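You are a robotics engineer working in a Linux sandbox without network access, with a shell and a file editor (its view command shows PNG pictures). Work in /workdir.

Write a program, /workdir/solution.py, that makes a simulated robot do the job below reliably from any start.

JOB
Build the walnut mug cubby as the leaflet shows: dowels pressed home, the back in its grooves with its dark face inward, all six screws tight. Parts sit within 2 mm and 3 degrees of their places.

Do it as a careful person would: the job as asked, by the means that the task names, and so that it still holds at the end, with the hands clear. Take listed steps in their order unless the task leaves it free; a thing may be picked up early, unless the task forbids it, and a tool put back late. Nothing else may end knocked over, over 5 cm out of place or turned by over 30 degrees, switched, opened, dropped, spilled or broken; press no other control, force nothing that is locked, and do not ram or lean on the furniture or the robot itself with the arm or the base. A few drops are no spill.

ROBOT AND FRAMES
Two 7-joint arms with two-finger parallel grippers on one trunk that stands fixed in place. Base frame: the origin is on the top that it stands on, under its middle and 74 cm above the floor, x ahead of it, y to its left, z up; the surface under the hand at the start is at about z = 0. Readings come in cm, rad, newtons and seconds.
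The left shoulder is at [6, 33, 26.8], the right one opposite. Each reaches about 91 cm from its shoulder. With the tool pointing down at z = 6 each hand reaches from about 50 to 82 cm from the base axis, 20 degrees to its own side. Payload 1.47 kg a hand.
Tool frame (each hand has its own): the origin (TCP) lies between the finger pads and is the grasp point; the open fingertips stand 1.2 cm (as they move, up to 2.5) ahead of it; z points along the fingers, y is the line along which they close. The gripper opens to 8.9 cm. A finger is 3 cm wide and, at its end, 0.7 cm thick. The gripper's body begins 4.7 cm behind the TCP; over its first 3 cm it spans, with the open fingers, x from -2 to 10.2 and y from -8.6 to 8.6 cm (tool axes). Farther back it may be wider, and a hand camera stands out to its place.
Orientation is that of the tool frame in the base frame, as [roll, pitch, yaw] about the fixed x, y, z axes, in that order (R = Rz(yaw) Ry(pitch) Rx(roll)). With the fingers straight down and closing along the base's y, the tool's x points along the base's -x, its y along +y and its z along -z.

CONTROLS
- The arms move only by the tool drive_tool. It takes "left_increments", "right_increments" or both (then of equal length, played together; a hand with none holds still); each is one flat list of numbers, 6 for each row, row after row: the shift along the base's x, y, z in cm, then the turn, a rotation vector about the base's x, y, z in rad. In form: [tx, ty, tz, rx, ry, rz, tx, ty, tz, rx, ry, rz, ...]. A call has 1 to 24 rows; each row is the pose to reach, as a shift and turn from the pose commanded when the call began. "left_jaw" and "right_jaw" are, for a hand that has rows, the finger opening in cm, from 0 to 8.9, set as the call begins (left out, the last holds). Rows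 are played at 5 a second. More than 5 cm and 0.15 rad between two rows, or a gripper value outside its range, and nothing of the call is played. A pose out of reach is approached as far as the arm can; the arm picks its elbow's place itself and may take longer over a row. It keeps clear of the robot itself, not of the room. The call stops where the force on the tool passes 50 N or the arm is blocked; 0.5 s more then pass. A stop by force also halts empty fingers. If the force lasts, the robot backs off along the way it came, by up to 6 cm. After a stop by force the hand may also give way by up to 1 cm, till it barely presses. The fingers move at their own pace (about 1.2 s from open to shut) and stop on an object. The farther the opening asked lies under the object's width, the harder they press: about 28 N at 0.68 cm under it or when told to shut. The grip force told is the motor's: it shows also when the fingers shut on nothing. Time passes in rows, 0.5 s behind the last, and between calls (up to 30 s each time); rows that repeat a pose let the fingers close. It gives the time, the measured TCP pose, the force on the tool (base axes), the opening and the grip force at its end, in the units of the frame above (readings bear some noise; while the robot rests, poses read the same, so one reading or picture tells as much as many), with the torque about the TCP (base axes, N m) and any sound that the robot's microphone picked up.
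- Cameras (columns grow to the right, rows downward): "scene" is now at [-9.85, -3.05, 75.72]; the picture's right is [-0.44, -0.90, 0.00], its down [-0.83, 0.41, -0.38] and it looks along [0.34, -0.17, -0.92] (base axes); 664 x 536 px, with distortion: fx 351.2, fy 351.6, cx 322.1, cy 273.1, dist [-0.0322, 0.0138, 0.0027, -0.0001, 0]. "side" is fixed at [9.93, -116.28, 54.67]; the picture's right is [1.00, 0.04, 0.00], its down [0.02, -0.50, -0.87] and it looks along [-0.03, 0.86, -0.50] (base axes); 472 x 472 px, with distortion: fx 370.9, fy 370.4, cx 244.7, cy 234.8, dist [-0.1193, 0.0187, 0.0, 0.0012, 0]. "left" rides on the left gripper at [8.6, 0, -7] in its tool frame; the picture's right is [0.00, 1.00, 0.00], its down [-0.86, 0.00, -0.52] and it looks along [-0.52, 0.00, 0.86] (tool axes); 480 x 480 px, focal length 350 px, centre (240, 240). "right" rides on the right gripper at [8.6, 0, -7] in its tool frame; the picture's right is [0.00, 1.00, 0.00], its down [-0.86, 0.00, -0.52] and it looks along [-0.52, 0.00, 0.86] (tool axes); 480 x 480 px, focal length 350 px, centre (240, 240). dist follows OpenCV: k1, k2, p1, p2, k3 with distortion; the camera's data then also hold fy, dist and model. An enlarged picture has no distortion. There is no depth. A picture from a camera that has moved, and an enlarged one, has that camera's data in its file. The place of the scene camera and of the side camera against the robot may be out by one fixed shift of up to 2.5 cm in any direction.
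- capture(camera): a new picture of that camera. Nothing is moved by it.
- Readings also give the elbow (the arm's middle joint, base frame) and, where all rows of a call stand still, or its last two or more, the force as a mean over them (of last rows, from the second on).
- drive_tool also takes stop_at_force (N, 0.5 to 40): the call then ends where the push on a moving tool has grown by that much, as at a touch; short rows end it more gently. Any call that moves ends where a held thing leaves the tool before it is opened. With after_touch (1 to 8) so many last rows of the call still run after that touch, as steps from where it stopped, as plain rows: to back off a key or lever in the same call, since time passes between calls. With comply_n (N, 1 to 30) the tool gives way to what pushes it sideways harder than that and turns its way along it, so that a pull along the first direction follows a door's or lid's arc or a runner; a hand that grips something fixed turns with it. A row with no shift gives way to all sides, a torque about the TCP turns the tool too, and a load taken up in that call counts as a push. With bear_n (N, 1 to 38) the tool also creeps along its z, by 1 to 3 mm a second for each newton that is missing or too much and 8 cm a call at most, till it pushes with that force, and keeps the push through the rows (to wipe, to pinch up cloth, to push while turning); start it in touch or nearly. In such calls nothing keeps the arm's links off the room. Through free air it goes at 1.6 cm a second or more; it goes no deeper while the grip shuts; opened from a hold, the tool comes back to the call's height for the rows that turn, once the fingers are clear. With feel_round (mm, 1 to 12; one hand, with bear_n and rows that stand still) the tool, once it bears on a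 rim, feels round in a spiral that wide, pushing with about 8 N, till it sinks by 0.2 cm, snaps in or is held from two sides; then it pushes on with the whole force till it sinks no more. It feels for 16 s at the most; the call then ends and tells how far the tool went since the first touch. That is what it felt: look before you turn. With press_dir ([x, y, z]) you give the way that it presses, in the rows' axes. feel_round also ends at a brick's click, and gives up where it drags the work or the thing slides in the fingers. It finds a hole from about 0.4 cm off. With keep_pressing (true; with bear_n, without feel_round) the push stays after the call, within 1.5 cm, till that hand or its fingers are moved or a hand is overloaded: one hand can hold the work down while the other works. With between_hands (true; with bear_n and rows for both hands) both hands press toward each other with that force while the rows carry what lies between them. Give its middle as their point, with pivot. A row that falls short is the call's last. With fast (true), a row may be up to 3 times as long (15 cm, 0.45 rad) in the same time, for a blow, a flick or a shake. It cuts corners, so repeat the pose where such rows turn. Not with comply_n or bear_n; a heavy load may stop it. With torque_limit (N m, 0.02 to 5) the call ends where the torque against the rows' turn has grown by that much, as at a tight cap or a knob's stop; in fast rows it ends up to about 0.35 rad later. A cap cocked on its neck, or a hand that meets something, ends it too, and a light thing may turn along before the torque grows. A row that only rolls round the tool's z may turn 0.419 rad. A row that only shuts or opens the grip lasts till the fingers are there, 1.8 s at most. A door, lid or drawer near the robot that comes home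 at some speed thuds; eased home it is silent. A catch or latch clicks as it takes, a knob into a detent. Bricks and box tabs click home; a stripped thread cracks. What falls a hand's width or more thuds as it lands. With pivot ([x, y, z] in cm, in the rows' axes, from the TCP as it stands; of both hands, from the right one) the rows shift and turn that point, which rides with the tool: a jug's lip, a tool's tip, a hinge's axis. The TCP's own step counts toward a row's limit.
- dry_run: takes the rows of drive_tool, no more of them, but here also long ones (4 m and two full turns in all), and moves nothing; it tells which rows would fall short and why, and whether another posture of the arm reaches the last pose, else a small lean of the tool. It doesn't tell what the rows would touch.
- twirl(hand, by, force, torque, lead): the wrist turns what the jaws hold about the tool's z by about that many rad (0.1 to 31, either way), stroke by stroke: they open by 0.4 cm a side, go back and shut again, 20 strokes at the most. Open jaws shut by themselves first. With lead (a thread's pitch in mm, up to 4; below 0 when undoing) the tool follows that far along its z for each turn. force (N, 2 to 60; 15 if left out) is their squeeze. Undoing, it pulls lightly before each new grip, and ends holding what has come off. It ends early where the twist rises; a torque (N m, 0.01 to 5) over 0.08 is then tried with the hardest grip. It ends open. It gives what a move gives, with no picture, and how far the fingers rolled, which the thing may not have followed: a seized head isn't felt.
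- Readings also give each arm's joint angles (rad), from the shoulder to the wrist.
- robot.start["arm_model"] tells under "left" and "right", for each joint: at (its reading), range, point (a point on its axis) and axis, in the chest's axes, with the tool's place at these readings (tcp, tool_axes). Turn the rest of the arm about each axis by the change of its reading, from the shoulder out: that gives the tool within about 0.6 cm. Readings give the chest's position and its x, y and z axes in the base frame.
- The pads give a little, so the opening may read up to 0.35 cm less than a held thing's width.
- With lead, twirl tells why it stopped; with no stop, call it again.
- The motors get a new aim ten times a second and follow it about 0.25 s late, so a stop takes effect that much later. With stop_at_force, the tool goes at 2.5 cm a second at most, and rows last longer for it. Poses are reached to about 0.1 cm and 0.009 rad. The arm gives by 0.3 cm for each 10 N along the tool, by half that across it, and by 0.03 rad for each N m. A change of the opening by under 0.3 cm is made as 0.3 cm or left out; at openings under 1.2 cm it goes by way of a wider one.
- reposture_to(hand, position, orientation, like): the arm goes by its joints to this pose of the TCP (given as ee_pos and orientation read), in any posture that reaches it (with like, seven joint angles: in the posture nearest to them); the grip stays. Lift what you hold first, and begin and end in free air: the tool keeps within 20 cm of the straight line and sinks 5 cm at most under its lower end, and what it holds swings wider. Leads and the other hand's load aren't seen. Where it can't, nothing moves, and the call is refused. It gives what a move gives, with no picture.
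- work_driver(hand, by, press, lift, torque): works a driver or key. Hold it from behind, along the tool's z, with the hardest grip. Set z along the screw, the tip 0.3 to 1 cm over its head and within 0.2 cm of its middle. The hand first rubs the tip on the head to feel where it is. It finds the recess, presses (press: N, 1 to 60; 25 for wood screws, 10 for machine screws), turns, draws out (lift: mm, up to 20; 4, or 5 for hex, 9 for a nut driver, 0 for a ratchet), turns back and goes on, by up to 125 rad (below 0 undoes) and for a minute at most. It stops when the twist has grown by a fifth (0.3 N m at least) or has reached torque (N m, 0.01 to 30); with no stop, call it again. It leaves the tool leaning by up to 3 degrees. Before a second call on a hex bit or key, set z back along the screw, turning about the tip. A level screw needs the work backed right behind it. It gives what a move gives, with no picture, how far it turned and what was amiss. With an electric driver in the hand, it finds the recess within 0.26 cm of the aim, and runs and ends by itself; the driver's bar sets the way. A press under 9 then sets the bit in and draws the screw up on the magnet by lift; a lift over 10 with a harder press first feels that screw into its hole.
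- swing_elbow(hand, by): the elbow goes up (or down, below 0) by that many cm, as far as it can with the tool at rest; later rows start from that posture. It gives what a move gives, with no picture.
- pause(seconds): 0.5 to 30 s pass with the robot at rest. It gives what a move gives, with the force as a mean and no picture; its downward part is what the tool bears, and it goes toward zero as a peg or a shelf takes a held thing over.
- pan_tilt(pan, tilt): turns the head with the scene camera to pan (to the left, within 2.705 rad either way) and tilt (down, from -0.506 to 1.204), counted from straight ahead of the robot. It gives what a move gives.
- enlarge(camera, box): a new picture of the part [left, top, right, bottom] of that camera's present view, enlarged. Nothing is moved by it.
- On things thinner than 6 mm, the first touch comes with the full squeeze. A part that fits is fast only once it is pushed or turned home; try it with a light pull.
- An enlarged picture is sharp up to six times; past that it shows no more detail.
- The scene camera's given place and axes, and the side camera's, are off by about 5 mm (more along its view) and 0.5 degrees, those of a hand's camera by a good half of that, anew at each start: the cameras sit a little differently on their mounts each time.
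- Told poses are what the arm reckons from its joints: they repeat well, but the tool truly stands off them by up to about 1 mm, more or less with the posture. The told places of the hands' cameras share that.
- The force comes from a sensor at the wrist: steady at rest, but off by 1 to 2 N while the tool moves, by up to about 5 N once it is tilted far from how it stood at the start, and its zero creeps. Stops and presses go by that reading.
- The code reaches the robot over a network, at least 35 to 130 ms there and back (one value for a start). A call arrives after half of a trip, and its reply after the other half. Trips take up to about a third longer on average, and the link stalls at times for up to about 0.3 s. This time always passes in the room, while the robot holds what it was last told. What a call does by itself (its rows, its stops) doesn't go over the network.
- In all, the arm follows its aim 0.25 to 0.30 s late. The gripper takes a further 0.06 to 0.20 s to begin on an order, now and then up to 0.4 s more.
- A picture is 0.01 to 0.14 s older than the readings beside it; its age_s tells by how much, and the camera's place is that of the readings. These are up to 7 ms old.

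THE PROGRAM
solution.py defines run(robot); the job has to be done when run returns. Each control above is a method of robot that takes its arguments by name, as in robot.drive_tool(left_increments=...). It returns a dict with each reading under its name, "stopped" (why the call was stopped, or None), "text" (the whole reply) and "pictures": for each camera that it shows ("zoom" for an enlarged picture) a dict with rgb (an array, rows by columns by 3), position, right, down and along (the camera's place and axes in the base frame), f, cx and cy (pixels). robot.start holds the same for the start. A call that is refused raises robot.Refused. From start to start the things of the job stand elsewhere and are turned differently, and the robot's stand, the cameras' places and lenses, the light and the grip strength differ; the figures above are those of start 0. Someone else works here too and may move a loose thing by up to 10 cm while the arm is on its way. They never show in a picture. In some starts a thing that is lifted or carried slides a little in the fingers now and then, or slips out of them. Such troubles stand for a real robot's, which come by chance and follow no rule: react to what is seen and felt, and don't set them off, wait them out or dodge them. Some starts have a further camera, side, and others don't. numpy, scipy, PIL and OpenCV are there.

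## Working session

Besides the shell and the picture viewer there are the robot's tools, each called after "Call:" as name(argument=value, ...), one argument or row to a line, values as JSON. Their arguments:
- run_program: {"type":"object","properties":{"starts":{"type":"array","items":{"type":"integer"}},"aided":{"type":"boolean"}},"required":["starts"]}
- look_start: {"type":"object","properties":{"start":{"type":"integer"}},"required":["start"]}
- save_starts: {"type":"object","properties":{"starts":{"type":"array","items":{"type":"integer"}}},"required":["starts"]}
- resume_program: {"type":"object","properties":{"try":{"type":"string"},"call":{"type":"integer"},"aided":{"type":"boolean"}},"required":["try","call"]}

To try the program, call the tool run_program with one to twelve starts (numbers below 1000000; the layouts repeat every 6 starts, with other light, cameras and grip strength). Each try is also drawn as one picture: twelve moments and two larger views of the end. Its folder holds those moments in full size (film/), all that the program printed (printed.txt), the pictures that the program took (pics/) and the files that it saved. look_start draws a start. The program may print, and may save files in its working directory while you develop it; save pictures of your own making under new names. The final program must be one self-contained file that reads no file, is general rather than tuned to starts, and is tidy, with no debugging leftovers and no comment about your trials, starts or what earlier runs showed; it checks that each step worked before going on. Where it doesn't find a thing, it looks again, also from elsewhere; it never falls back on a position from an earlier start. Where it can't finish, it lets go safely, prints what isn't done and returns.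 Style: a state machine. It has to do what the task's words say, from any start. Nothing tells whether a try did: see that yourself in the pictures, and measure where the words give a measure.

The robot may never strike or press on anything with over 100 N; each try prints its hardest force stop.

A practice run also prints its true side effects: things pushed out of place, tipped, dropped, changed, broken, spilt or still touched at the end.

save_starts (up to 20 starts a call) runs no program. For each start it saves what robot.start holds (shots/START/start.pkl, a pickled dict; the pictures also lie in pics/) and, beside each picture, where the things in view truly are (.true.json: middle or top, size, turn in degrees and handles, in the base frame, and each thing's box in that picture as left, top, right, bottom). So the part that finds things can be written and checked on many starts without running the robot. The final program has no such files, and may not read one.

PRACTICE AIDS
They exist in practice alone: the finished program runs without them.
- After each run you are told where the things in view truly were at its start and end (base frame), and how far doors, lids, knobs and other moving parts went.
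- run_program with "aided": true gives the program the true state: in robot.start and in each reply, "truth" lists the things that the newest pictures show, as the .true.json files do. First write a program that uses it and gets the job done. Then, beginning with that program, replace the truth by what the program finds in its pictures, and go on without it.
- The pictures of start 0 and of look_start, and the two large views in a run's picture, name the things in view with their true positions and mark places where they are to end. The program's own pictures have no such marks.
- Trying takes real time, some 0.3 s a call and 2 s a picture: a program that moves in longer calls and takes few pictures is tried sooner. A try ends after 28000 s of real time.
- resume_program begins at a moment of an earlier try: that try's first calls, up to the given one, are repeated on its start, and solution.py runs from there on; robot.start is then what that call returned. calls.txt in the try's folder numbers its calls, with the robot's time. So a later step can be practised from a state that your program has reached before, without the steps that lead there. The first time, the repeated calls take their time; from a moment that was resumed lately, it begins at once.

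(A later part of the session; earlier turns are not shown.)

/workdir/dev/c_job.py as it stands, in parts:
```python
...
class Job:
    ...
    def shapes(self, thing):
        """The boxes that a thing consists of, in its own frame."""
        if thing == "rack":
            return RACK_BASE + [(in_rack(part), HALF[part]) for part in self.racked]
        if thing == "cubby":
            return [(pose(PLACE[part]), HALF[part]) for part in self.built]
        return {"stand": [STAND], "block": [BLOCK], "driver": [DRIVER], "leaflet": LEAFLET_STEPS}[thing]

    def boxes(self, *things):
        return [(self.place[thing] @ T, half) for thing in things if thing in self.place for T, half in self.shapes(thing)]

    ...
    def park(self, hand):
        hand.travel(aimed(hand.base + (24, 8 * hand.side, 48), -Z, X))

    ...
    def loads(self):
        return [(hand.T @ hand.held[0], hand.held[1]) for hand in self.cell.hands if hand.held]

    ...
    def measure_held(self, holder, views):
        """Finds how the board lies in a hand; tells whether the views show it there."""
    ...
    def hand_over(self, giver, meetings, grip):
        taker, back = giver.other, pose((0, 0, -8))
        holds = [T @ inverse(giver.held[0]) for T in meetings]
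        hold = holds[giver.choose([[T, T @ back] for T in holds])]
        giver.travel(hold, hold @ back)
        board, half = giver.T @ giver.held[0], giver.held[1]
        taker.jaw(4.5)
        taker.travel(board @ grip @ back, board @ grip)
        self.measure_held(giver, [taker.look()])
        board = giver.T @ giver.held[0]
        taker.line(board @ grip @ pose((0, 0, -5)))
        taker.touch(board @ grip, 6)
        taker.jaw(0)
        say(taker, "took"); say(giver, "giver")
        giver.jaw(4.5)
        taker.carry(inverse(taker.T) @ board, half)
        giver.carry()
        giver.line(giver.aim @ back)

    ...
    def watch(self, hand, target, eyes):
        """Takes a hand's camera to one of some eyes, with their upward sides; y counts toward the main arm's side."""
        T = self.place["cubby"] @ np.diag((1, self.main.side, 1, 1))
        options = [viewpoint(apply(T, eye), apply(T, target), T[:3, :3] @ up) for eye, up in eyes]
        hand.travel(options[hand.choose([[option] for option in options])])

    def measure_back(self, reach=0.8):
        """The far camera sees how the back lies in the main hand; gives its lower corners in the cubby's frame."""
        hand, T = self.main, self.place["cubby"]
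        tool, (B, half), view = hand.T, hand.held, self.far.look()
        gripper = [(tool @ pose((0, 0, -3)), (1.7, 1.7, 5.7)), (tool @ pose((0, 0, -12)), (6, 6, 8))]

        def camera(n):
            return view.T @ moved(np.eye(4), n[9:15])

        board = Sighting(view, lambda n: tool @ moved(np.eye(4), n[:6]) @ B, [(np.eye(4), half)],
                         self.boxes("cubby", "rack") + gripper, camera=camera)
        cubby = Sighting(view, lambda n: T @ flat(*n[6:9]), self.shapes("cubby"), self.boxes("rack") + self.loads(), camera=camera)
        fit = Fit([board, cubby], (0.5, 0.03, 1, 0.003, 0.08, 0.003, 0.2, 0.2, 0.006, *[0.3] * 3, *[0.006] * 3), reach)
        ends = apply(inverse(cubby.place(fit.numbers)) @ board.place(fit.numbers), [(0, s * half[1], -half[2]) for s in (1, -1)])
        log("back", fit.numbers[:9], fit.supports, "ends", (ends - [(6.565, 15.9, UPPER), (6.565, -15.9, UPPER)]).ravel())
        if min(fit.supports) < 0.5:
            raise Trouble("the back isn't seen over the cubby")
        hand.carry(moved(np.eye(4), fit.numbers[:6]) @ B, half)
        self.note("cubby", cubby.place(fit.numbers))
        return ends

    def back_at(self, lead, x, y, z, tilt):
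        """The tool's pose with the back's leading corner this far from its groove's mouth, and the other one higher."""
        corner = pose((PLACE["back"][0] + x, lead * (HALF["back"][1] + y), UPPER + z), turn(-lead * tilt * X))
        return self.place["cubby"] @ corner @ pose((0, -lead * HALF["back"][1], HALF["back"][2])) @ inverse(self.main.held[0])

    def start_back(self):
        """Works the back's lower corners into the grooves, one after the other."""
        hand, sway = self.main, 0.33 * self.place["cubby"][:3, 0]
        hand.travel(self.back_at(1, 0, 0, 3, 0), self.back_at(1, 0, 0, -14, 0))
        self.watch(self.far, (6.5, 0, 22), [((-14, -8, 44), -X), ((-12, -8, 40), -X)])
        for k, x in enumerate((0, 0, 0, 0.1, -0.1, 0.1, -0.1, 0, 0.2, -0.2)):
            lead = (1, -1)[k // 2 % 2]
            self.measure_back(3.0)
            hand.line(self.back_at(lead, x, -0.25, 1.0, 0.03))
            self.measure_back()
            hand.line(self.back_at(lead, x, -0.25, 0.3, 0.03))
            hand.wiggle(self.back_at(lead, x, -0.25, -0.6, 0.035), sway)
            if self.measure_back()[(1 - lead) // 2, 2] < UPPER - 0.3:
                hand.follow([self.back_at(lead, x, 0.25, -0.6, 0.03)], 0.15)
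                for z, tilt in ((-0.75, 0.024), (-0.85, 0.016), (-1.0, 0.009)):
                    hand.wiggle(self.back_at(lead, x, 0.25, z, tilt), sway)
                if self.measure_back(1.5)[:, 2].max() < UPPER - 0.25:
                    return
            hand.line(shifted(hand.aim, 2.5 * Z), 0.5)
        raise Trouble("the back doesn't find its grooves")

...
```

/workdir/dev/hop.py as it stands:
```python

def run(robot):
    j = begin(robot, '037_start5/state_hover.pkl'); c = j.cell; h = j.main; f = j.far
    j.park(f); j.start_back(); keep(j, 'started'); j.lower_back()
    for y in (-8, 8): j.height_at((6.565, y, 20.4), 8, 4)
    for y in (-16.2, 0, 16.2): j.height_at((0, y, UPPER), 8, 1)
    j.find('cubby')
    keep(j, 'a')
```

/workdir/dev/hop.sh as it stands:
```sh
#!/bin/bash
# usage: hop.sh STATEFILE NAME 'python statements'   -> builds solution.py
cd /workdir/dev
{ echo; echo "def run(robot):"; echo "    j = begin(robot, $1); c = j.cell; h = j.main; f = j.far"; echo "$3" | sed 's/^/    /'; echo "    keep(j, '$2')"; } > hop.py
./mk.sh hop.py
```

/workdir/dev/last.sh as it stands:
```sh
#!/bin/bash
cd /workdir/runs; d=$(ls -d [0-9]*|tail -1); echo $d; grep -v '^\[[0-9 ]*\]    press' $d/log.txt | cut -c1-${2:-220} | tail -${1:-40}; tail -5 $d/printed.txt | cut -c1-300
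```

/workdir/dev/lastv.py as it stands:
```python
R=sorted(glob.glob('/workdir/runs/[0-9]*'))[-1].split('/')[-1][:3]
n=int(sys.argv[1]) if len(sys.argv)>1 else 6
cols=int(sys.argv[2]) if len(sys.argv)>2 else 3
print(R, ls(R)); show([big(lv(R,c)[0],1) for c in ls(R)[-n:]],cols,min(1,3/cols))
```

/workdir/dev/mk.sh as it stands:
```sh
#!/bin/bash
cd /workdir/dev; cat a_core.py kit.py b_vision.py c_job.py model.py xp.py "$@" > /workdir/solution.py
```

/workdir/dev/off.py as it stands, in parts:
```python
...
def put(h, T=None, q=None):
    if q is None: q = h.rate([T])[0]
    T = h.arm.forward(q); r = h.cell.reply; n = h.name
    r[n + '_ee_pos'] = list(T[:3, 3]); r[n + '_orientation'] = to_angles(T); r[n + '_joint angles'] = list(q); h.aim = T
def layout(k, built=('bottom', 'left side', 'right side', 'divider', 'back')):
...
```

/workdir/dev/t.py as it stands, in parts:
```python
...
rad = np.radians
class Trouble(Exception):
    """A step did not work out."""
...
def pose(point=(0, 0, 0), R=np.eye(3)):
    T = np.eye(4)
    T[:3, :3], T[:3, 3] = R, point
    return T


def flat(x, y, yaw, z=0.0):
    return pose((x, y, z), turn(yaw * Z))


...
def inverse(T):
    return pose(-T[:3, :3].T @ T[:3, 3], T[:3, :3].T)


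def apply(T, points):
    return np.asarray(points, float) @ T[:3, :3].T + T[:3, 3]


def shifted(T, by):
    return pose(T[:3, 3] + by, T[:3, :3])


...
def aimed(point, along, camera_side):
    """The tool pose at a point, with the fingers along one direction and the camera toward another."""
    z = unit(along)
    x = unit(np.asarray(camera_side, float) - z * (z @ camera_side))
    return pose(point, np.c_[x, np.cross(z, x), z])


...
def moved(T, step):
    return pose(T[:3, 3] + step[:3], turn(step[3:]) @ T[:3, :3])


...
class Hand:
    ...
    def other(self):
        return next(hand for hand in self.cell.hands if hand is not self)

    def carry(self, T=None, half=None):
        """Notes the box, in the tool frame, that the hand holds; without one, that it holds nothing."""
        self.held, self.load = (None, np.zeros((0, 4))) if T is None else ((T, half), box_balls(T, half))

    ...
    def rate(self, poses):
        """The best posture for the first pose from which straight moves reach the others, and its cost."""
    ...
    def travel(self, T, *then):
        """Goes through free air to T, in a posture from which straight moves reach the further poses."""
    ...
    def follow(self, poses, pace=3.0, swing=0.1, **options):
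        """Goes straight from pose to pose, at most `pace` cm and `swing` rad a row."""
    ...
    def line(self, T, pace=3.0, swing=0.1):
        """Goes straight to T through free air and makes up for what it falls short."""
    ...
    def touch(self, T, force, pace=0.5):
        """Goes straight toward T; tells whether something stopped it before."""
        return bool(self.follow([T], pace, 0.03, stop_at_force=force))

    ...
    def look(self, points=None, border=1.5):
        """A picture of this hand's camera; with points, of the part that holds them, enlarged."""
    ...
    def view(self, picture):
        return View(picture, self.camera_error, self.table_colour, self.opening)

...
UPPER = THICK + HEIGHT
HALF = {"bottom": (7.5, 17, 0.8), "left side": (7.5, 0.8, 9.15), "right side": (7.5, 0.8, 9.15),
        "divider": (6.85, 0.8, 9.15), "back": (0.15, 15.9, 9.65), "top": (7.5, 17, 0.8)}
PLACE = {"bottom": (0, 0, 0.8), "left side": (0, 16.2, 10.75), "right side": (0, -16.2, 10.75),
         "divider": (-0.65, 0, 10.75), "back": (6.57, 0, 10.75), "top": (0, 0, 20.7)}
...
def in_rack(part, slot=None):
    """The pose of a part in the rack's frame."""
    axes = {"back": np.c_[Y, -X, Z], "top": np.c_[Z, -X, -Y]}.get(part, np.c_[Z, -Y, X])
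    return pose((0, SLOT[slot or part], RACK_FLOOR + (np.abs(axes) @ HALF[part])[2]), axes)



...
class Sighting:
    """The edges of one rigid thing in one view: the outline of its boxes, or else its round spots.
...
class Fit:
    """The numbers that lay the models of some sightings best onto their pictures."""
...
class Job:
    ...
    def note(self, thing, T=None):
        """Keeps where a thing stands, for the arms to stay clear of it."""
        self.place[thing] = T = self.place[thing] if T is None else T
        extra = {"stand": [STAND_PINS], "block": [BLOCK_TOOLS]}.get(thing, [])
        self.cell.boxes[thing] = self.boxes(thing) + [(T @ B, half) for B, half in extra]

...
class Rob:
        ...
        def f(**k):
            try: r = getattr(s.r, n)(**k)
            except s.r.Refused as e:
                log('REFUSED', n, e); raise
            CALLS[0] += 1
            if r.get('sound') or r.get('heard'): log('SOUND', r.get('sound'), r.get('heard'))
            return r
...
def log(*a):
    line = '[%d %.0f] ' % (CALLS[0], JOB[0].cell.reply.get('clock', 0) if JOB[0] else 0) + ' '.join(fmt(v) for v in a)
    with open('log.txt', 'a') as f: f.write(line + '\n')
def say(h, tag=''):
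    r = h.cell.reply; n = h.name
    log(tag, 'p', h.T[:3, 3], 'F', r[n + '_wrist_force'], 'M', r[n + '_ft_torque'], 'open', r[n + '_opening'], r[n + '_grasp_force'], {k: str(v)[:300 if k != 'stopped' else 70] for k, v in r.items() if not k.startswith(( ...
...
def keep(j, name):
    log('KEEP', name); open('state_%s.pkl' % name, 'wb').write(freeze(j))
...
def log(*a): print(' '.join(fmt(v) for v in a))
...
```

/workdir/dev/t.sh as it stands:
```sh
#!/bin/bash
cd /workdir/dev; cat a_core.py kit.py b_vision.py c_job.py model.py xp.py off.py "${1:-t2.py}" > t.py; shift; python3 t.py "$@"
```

```bash
cd /workdir/dev; cat > t2.py <<'EOF'
back=pose((0,0,-8))
for k in (5,0):
    j=layout(k); f=j.far; h=j.main; s=h.side; qf,qh=f.q,h.q
    G=aimed((-6.8,-8*s,0),(np.cos(rad(55)),s*np.sin(rad(55)),0),-X)
    for cam in (-Y,Y):
        RG=aimed((6.2,0,0),-X,cam); h.carry(); put(h,q=qh); put(f,q=qf)
        g=j.place['rack']@in_rack('top')@RG
        print(k,'cam',cam,'rack',h.rate([shifted(g,12*Z),g,shifted(g,20*Z)])[1])
        j.racked=[]; j.note('rack'); h.carry(inverse(RG),HALF['top'])
        for x,y in ((36,0),(42,0),(48,0),(42,10),(42,-10),(34,10)):
            out=[]
            for hd in (30,45,60,75,90):
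                B=flat(x,y*s,rad(hd)*s,44); put(h,q=qh); put(f,q=qf)
                T=B@RG; q,c=h.rate([T,T@back]); c2=np.inf
                if np.isfinite(c):
                    put(h,q=q); q2,c2=f.rate([B@G@back,B@G])
                out.append('%d: %.1f/%.1f'%(hd,c,c2))
            print('  ',x,y,*out)
        j.racked=['top']; j.note('rack')
EOF
./t.sh
```

```text
5 cam [-0. -1. -0.] rack 0.29054032765740584
   36 0 30: 0.4/0.8 45: 0.3/0.8 60: 0.3/0.8 75: 0.3/0.9 90: 0.3/2.1
   42 0 30: inf/inf 45: 0.4/0.8 60: 0.3/0.8 75: 0.3/1.2 90: 0.3/inf
   48 0 30: inf/inf 45: inf/inf 60: 0.3/0.9 75: 0.3/inf 90: 0.3/inf
   42 10 30: inf/inf 45: 0.4/0.8 60: 0.3/0.8 75: 0.3/1.4 90: 0.3/inf
   42 -10 30: inf/inf 45: 0.4/0.8 60: 0.3/0.8 75: 0.4/1.5 90: 0.4/inf
   34 10 30: 0.5/1.0 45: 0.3/0.8 60: 0.3/0.8 75: 0.3/0.9 90: 0.2/1.9
5 cam [0. 1. 0.] rack 0.4823881202347149
   36 0 30: 1.7/0.8 45: 0.6/0.8 60: 0.6/0.8 75: 0.6/0.9 90: 0.6/2.1
   42 0 30: inf/inf 45: 1.1/0.8 60: 0.6/0.8 75: 0.6/1.2 90: 0.6/inf
   48 0 30: inf/inf 45: inf/inf 60: 0.6/0.9 75: 0.6/inf 90: 0.6/inf
   42 10 30: inf/inf 45: 1.0/0.8 60: 0.6/0.8 75: 0.5/1.4 90: 0.5/inf
   42 -10 30: inf/inf 45: 1.6/0.8 60: 0.6/0.8 75: 0.6/1.5 90: 0.7/inf
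   34 10 30: 0.7/1.0 45: 0.6/0.8 60: 0.5/0.8 75: 0.5/0.9 90: 0.5/1.9
0 cam [-0. -1. -0.] rack 0.5044932896958759
   36 0 30: 1.7/0.8 45: 0.6/0.8 60: 0.6/0.8 75: 0.6/0.9 90: 0.6/2.1
   42 0 30: inf/inf 45: 1.1/0.8 60: 0.6/0.8 75: 0.6/1.2 90: 0.6/inf
   48 0 30: inf/inf 45: inf/inf 60: 0.6/0.9 75: 0.6/inf 90: 0.6/inf
   42 10 30: inf/inf 45: 1.1/0.8 60: 0.6/0.8 75: 0.5/1.4 90: 0.5/inf
   42 -10 30: inf/inf 45: 1.6/0.8 60: 0.6/0.8 75: 0.6/1.5 90: 0.7/inf
   34 10 30: 0.7/1.0 45: 0.6/0.8 60: 0.5/0.8 75: 0.5/0.9 90: 0.5/1.9
0 cam [0. 1. 0.] rack 0.5353783489548111
   36 0 30: 0.4/0.8 45: 0.3/0.8 60: 0.3/0.8 75: 0.3/0.9 90: 0.3/2.1
   42 0 30: inf/inf 45: 0.4/0.8 60: 0.3/0.8 75: 0.3/1.2 90: 0.3/inf
   48 0 30: inf/inf 45: inf/inf 60: 0.3/0.9 75: 0.3/inf 90: 0.3/inf
   42 10 30: inf/inf 45: 0.4/0.8 60: 0.3/0.8 75: 0.3/1.4 90: 0.3/inf
   42 -10 30: inf/inf 45: 0.4/0.8 60: 0.3/0.8 75: 0.4/1.5 90: 0.4/inf
   34 10 30: 0.5/1.0 45: 0.3/0.8 60: 0.3/0.8 75: 0.3/0.9 90: 0.2/1.9
```

```bash
cd /workdir/dev; python3 - <<'EOF'
s=open('/workdir/dev/c_job.py').read()
a=s.index('    def measure_back('); b=s.index('    def back_at(')
s=s[:a]+'''    def measure_over(self, holder, spread, reach):
        """The other hand's camera sees how a board lies in the holder's fingers; gives its pose in the cubby's frame."""
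        T, tool, (B, half), view = self.place["cubby"], holder.T, holder.held, holder.other.look()
        gripper = [(tool @ pose((0, 0, -3)), (1.7, 2.3, 5.7)), (tool @ pose((0, 0, -12)), (6, 6, 8))]
        mount = np.repeat((0.3, 0.006), 3) * (1 if holder is self.main else 0.1)

        def camera(n):
            return view.T @ moved(np.eye(4), n[9:15])

        board = Sighting(view, lambda n: tool @ moved(np.eye(4), n[:6]) @ B, [(np.eye(4), half)],
                         self.boxes("cubby", "rack") + gripper, camera=camera)
        cubby = Sighting(view, lambda n: T @ flat(*n[6:9]), self.shapes("cubby"), self.boxes("rack") + self.loads() + gripper,
                         camera=camera)
        fit = Fit([board, cubby], (*spread, 0.2, 0.2, 0.006, *mount), reach)
        relative = inverse(cubby.place(fit.numbers)) @ board.place(fit.numbers)
        log("over", fit.numbers[:9], fit.supports, cubby.expected, relative, fit.doubt[:9])
        if fit.supports[0] < 0.5 or (fit.supports[1] < 0.5 and cubby.expected > 20):
            raise Trouble("the board isn't seen over the cubby")
        holder.carry(moved(np.eye(4), fit.numbers[:6]) @ B, half)
        self.note("cubby", cubby.place(fit.numbers))
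        return relative

    def measure_back(self, reach=0.8):
        """How deep the back's left and right corner lie in their grooves."""
        _, y, z = HALF["back"]
        return UPPER - apply(self.measure_over(self.main, (0.5, 0.03, 1, 0.003, 0.08, 0.003), reach), [(0, y, -z), (0, -y, -z)])[:, 2]

'''+s[b:]
s=s.replace("if self.measure_back()[(1 - lead) // 2, 2] < UPPER - 0.3:","if self.measure_back()[(1 - lead) // 2] > 0.3:")
s=s.replace("if self.measure_back(1.5)[:, 2].max() < UPPER - 0.25:","if self.measure_back(1.5).min() > 0.25:")
s=s.replace('''        taker.travel(board @ grip @ back, board @ grip)
        self.measure_held(giver, [taker.look()])
        board = giver.T @ giver.held[0]
''','''        taker.travel(shifted(board @ grip @ back, 7 * Z), board @ grip @ back, board @ grip)
        self.measure_held(giver, [taker.look()])
        board = giver.T @ giver.held[0]
        taker.line(board @ grip @ back)
        self.measure_held(giver, [taker.look()])
        board = giver.T @ giver.held[0]
''')
s+='''
    # the top

    def pass_top(self):
        side = self.main.side
        grip = aimed((-6.9, -8 * side, 0), (np.cos(rad(55)), side * np.sin(rad(55)), 0), -X)
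        self.hand_over(self.main, [flat(38, 0, rad(55) * side, 44), flat(36, 8 * side, rad(60) * side, 44)], grip)

    def top_at(self, x, y, z):
        return self.place["cubby"] @ pose(np.add(PLACE["top"], (x, y, z))) @ inverse(self.far.held[0])

    def lay_top(self):
        hand, side, back = self.far, self.main.side, pose((0, 0, -4))
        spread = (0.5, 0.1, 0.5, 0.03, 0.05, 0.02)
        self.park(self.main)
        hand.travel(self.top_at(0, -5 * side, 4), self.top_at(0, 0, 2), self.top_at(0, 0, 0), self.top_at(0, 0, 0) @ back)
        self.watch(self.main, (0, 1, UPPER), [((4, 4, 54), X), ((4, 4, 54), Y)])
        self.measure_over(hand, spread, 1.5)
        for z in (2.0, 1.0):
            hand.line(self.top_at(-0.5, 0, z))
            self.measure_over(hand, spread, 0.5)
        keep(self, 'tophover')
        hand.touch(self.top_at(-0.5, 0, 0.05), 9, 0.15); say(hand, 'down')
        self.measure_over(hand, spread, 0.5)
        start = hand.aim
        for x in (0.3, 0.6, 0.9, 0.5):
            hand.follow([shifted(start, x * self.place["cubby"][:3, 0])], 0.1); say(hand, 'slid')
            self.measure_over(hand, spread, 0.5)
'''
open('/workdir/dev/c_job.py','w').write(s)
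EOF
./hop.sh "'040_start5/state_a.pkl'" a "j.fetch_board('top'); j.pass_top(); say(f)"
```

```text
(no output)
```

Call:
resume_program(
  try="040_start5",
  call=735,
)

```text
start 5: the program ran to its end; ended at 1242 s after 36 calls; force stops 0; side effects: mug cubby top is still touched; picture: runs/041_start5/film.png
truly, at the start (base frame, cm): cubby bottom middle [21.4, 25.7, 0.8], turned -96.0 degrees; cubby side middle [24.2, 73.5, 8.3], turned 17.0 degrees; cubby side middle [27.4, 63.0, 8.3], turned 17.0 degrees; cubby divider middle [25.8, 68.2, 7.7], turned 17.0 degrees; cubby back middle [28.9, 57.9, 10.5], turned 17.0 degrees; cubby top middle [22.5, 79.3, 8.3], turned 17.0 degrees; wooden dowel middle [11.6, -2.9, 3.0], turned -82.0 degrees; wooden dowel middle [12.0, -5.9, 3.0], turned -82.0 degrees; wooden dowel middle [13.3, -14.8, 3.0], turned -82.0 degrees; wooden dowel middle [13.8, -17.8, 3.0], turned -82.0 degrees; wooden dowel middle [15.4, -8.4, 3.0], turned -82.0 degrees; wooden dowel middle [15.9, -11.4, 3.0], turned -82.0 degrees; cross screwdriver middle [31.0, -5.9, 10.1], turned -90.0 degrees; electric cross screwdriver middle [30.9, -14.3, 15.9], turned -90.0 degrees; way bar (green end pushed in: it drives in; red: o middle [30.4, -14.3, 10.8], slid to 0.5 (shut -0.5, open 0.5); board holder middle [25.6, 68.7, 2.0], turned -73.0 degrees
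truly, at the end (base frame, cm): cubby bottom middle [28.0, 24.1, 0.8], turned -91.0 degrees; cubby side middle [28.4, 40.3, 10.8], turned 179.0 degrees; cubby side middle [27.7, 7.9, 10.8], turned -133.0 degrees; cubby divider middle [27.4, 24.1, 10.8], turned -169.0 degrees; cubby back middle [34.6, 23.9, 10.7], turned -91.0 degrees; cubby top middle [38.2, -0.1, 43.6], turned -35.0 degrees; electric cross screwdriver middle [30.9, -14.3, 15.9], turned -90.0 degrees; cross screwdriver middle [31.0, -5.9, 10.1], turned -90.0 degrees; way bar (green end pushed in: it drives in; red: o middle [30.4, -14.3, 10.8], slid to 0.5 (shut -0.5, open 0.5); leaflet middle [54.7, 22.4, 13.3], turned -106.0 degrees; electric cross screwdriver shaft middle [31.0, -14.3, 5.5], turned to -0.0 degrees (shut 0.0, open 360.0); tool block middle [31.0, -10.0, 3.5], turned -90.0 degrees
truly, parts that move: way bar (green end pushed in: it drives in; red: o slides from -5 (shut) to 5 (open) mm: 5 at the start, 5 to 5 on the way, 5 at the end; electric cross screwdriver shaft turns from 0 (shut) to 360 (open) degrees: -0 at the start, -0 to -0 on the way, -0 at the end
```

```bash
cd /workdir/dev; ./last.sh 60; ./t.sh lastv.py 3 3
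```

```text
041_start5
[740 1195] track rack [ 0.154 -0.19   0.102] share 0.761 [0.69] doubt [0.031 0.014 0.001]
[745 1200] track rack [-0.031 -0.047 -0.172] share 0.884 [0.684] doubt [0.011 0.009 0.001]
[747 1201] in rack top [-0.131 -0.004 -0.002  0.001 -0.    -0.001] 1 1 [0.086 0.121 0.049 0.009 0.002 0.001]
[749 1205] at board p [22.31 79.29 14.48] F [ 0.9  0.8 -0.9] M [-0.13  0.14 -0.01] open 3.2 0.1 {}
[750 1207] short [-0.01   0.    -0.018]
[751 1208] lifted p [22.27 79.22 19.49] F [ 1.   0.5 -5.9] M [-0.08  0.16 -0.01] open 1.58 28.1 {}
[763 1232] held left [ 0.181  0.049 -0.299  0.007  0.011 -0.004] share 0.908 0.908 doubt [0.314 0.06  0.186 0.004 0.008 0.004]
[766 1234] held left [-0.345  0.002 -0.176 -0.    -0.004  0.004] share 1 1 doubt [0.173 0.12  0.262 0.009 0.014 0.001]
[769 1240] took p [40.94 -9.8  43.91] F [2.3 5.2 0.3] M [-0.08 -0.06  0.58] open 1.58 27.9 {}
[769 1240] giver p [41.56  5.02 43.94] F [ 0.2  0.5 -6. ] M [ 0.03 -0.04  0.  ] open 1.58 28 {}
[771 1242]  p [40.91 -9.78 43.82] F [ 2.3  5.6 -0.1] M [-0.5  -0.16  0.62] open 1.58 28.2 {}
[771 1242] KEEP a
041 [740, 745, 747, 763, 766]
```

View /workdir/pics/m.png

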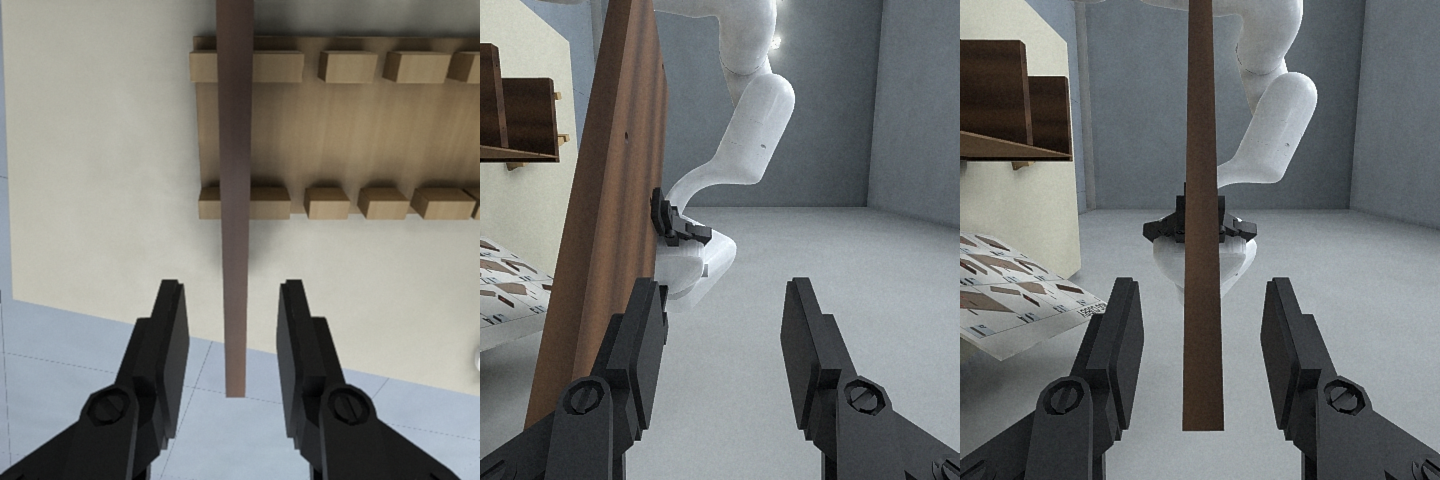

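```bash
cd /workdir/dev; ./hop.sh "'041_start5/state_a.pkl'" a "j.lay_top()"
```

```text
(no output)
```

Call:
resume_program(
  try="041_start5",
  call=771,
)

```text
start 5: the program ran to its end; ended at 1297 s after 38 calls; force stops 0; side effects: mug cubby top is still touched; mug cubby side r is still touched; picture: runs/042_start5/film.png
truly, at the start (base frame, cm): cubby bottom middle [21.4, 25.7, 0.8], turned -96.0 degrees; cubby side middle [24.2, 73.5, 8.3], turned 17.0 degrees; cubby side middle [27.4, 63.0, 8.3], turned 17.0 degrees; cubby divider middle [25.8, 68.2, 7.7], turned 17.0 degrees; cubby back middle [28.9, 57.9, 10.5], turned 17.0 degrees; cubby top middle [22.5, 79.3, 8.3], turned 17.0 degrees; wooden dowel middle [11.6, -2.9, 3.0], turned -82.0 degrees; wooden dowel middle [12.0, -5.9, 3.0], turned -82.0 degrees; wooden dowel middle [13.3, -14.8, 3.0], turned -82.0 degrees; wooden dowel middle [13.8, -17.8, 3.0], turned -82.0 degrees; wooden dowel middle [15.4, -8.4, 3.0], turned -82.0 degrees; wooden dowel middle [15.9, -11.4, 3.0], turned -82.0 degrees; cross screwdriver middle [31.0, -5.9, 10.1], turned -90.0 degrees; electric cross screwdriver middle [30.9, -14.3, 15.9], turned -90.0 degrees; way bar (green end pushed in: it drives in; red: o middle [30.4, -14.3, 10.8], slid to 0.5 (shut -0.5, open 0.5); board holder middle [25.6, 68.7, 2.0], turned -73.0 degrees
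truly, at the end (base frame, cm): cubby bottom middle [28.1, 24.1, 0.8], turned -91.0 degrees; cubby side middle [28.4, 40.3, 10.8], turned -138.0 degrees; cubby side middle [27.7, 7.9, 10.8], turned 89.0 degrees; cubby divider middle [27.4, 24.1, 10.8], turned -144.0 degrees; cubby back middle [34.6, 23.9, 10.7], turned -91.0 degrees; cubby top middle [27.7, 24.3, 20.9], turned -91.0 degrees; wood screw middle [12.9, -11.8, 2.3], turned -82.0 degrees; cross screwdriver middle [31.0, -5.9, 10.1], turned -90.0 degrees; electric cross screwdriver middle [30.9, -14.3, 15.9], turned -90.0 degrees; tool block middle [31.0, -10.0, 3.5], turned -90.0 degrees; screw stand middle [14.1, -10.1, 1.6], turned -82.0 degrees; way bar (green end pushed in: it drives in; red: o middle [30.4, -14.3, 10.8], slid to 0.5 (shut -0.5, open 0.5); leaflet middle [54.7, 22.4, 13.3], turned -106.0 degrees; electric cross screwdriver shaft middle [31.0, -14.3, 5.5], turned to -0.0 degrees (shut 0.0, open 360.0)
truly, parts that move: way bar (green end pushed in: it drives in; red: o slides from -5 (shut) to 5 (open) mm: 5 at the start, 5 to 5 on the way, 5 at the end; electric cross screwdriver shaft turns from 0 (shut) to 360 (open) degrees: -0 at the start, -0 to -0 on the way, -0 at the end
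```

```bash
cd /workdir/dev; ./last.sh 60 260; ./t.sh lastv.py 9 5
```

```text
042_start5
[785 1276] over [ 0.183 -0.029 -0.43   0.008 -0.01   0.004 -0.021  0.014  0.   ] [1.    0.871] 70 (-0.35 -5.33 24.43 | -1.10 0.81 -0.47) [0.063 0.091 0.082 0.011 0.002 0.018 0.066 0.044 0.003]
[789 1279] over [ 0.011  0.042 -0.014  0.013 -0.    -0.004 -0.084  0.014  0.002] [0.942 1.   ] 18 (-0.42 -0.02 22.72 | -0.51 0.42 -0.10) [0.053 0.063 0.052 0.006 0.001 0.005 0.047 0.185 0.001]
[794 1282] over [ 0.025  0.027 -0.006 -0.001  0.001  0.002 -0.149 -0.029  0.   ] [0.917 0.593] 27 (-0.43 0.11 21.72 | 0.12 -0.01 -0.13) [0.053 0.064 0.053 0.007 0.001 0.006 0.054 0.172 0.002]
[794 1282] KEEP tophover
[795 1285] down p [20.63 16.59 20.65] F [-0.1  1.3  3.3] M [-0.34 -0.66 -0.44] open 1.58 27.9 {}
[797 1286] over [-0.044  0.024  0.018 -0.005  0.    -0.005  0.032 -0.084  0.001] [0.905 0.553] 47 (-0.58 0.15 21.09 | 0.30 -1.93 -0.24) [0.055 0.066 0.056 0.008 0.002 0.006 0.052 0.084 0.002]
[798 1288] slid p [20.79 16.63 20.68] F [-2.6  0.3  4.5] M [-0.34 -0.61 -0.45] open 1.58 28.2 {}
[800 1289] over [ 0.012  0.003 -0.021  0.001 -0.    -0.002 -0.212 -0.004 -0.003] [0.901 0.947] 19 (-0.23 0.18 21.11 | 0.28 -1.88 -0.09) [0.055 0.066 0.056 0.007 0.001 0.006 0.047 0.187 0.002]
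[801 1291] slid p [21.03 16.67 20.69] F [-2.4  1.7  4. ] M [-0.35 -0.6  -0.15] open 1.58 27.3 {}
[803 1292] over [ 0.003 -0.001  0.012  0.001  0.001 -0.     0.     0.     0.   ] [0.88 0.  ] 0 (0.00 0.25 21.11 | 0.23 -1.86 0.03) [0.054 0.065 0.053 0.007 0.001 0.006 0.2   0.2   0.006]
[804 1293] slid p [21.12 16.66 20.7 ] F [-5.2  1.6  4.3] M [-0.38 -0.55 -0.3 ] open 1.58 27.7 {}
[806 1294] over [ 0.004 -0.001  0.024  0.001 -0.001 -0.001  0.     0.     0.   ] [0.918 0.   ] 0 (0.10 0.27 21.11 | 0.13 -1.87 0.07) [0.053 0.065 0.053 0.007 0.001 0.006 0.2   0.2   0.006]
[807 1296] slid p [21.13 16.65 20.7 ] F [0.  2.3 4. ] M [-0.47 -0.36  0.09] open 1.58 28.1 {}
[809 1297] over [-0.013 -0.011 -0.022 -0.002  0.001  0.002  0.     0.     0.   ] [0.88 0.  ] 0 (0.11 0.23 21.12 | 0.28 -1.87 0.03) [0.054 0.065 0.052 0.007 0.001 0.005 0.2   0.2   0.006]
[809 1297] KEEP a
042 [785, 789, 794, 797, 800, 803, 806, 809]
```

View /workdir/pics/m.png

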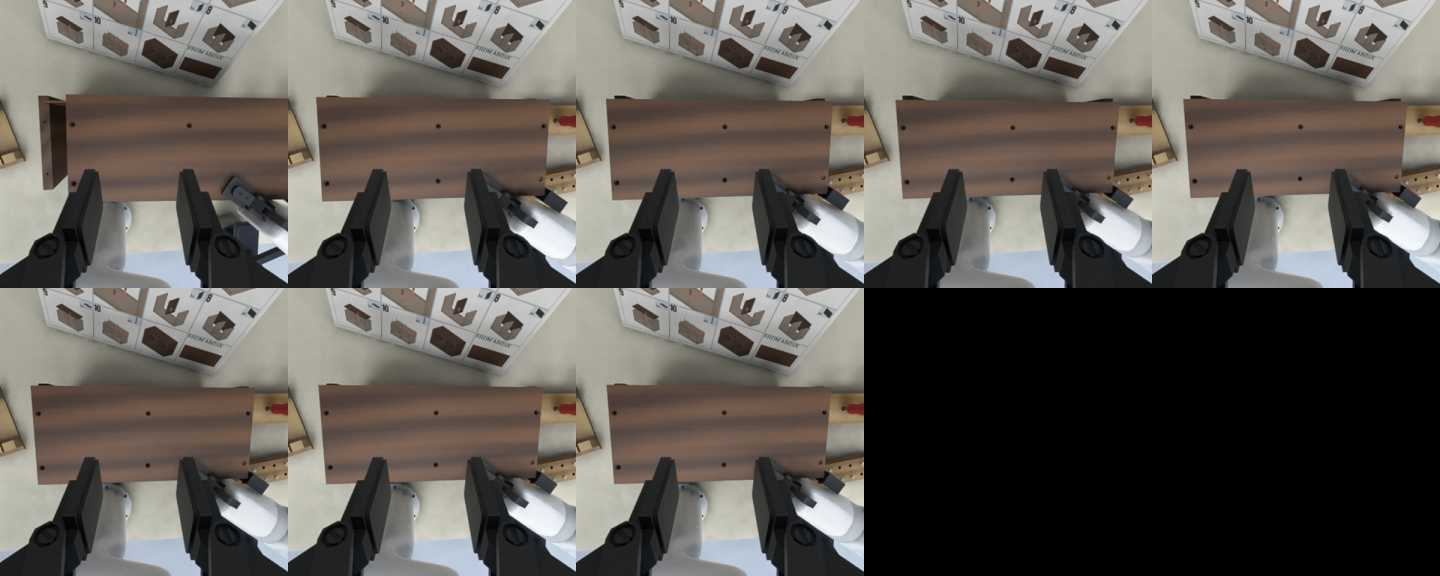

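```bash
cd /workdir/dev; ls; wc -l *.py
```

```text
a_core.py
b_vision.py
base1.py
c_job.py
e1.py
e10.py
e11.py
e12.py
e13.py
e14.py
e15.py
e16.py
e17.py
e18.py
e19.py
e2.py
e20.py
e21.py
e3.py
e4.py
e5.py
e6.py
e7.py
e8.py
e9.py
explib.py
explib2.py
fake.py
hop.py
hop.sh
kin0.py
kit.py
last.sh
lastv.py
mk.sh
model.py
mont.py
off.py
t.py
t.sh
t1.py
t2.py
up.txt
xp.py
   530 a_core.py
   287 b_vision.py
     8 base1.py
   497 c_job.py
    18 e1.py
    13 e10.py
    10 e11.py
     9 e12.py
     8 e13.py
     6 e14.py
     9 e15.py
    14 e16.py
    14 e17.py
    20 e18.py
    11 e19.py
    28 e2.py
    12 e20.py
    23 e21.py
    33 e3.py
    31 e4.py
    24 e5.py
    26 e6.py
    27 e7.py
    21 e8.py
    15 e9.py
    63 explib.py
    29 explib2.py
     5 fake.py
     5 hop.py
    41 kin0.py
    46 kit.py
     4 lastv.py
     1 model.py
     9 mont.py
    55 off.py
  1497 t.py
    15 t1.py
    19 t2.py
    77 xp.py
  3560 total
```

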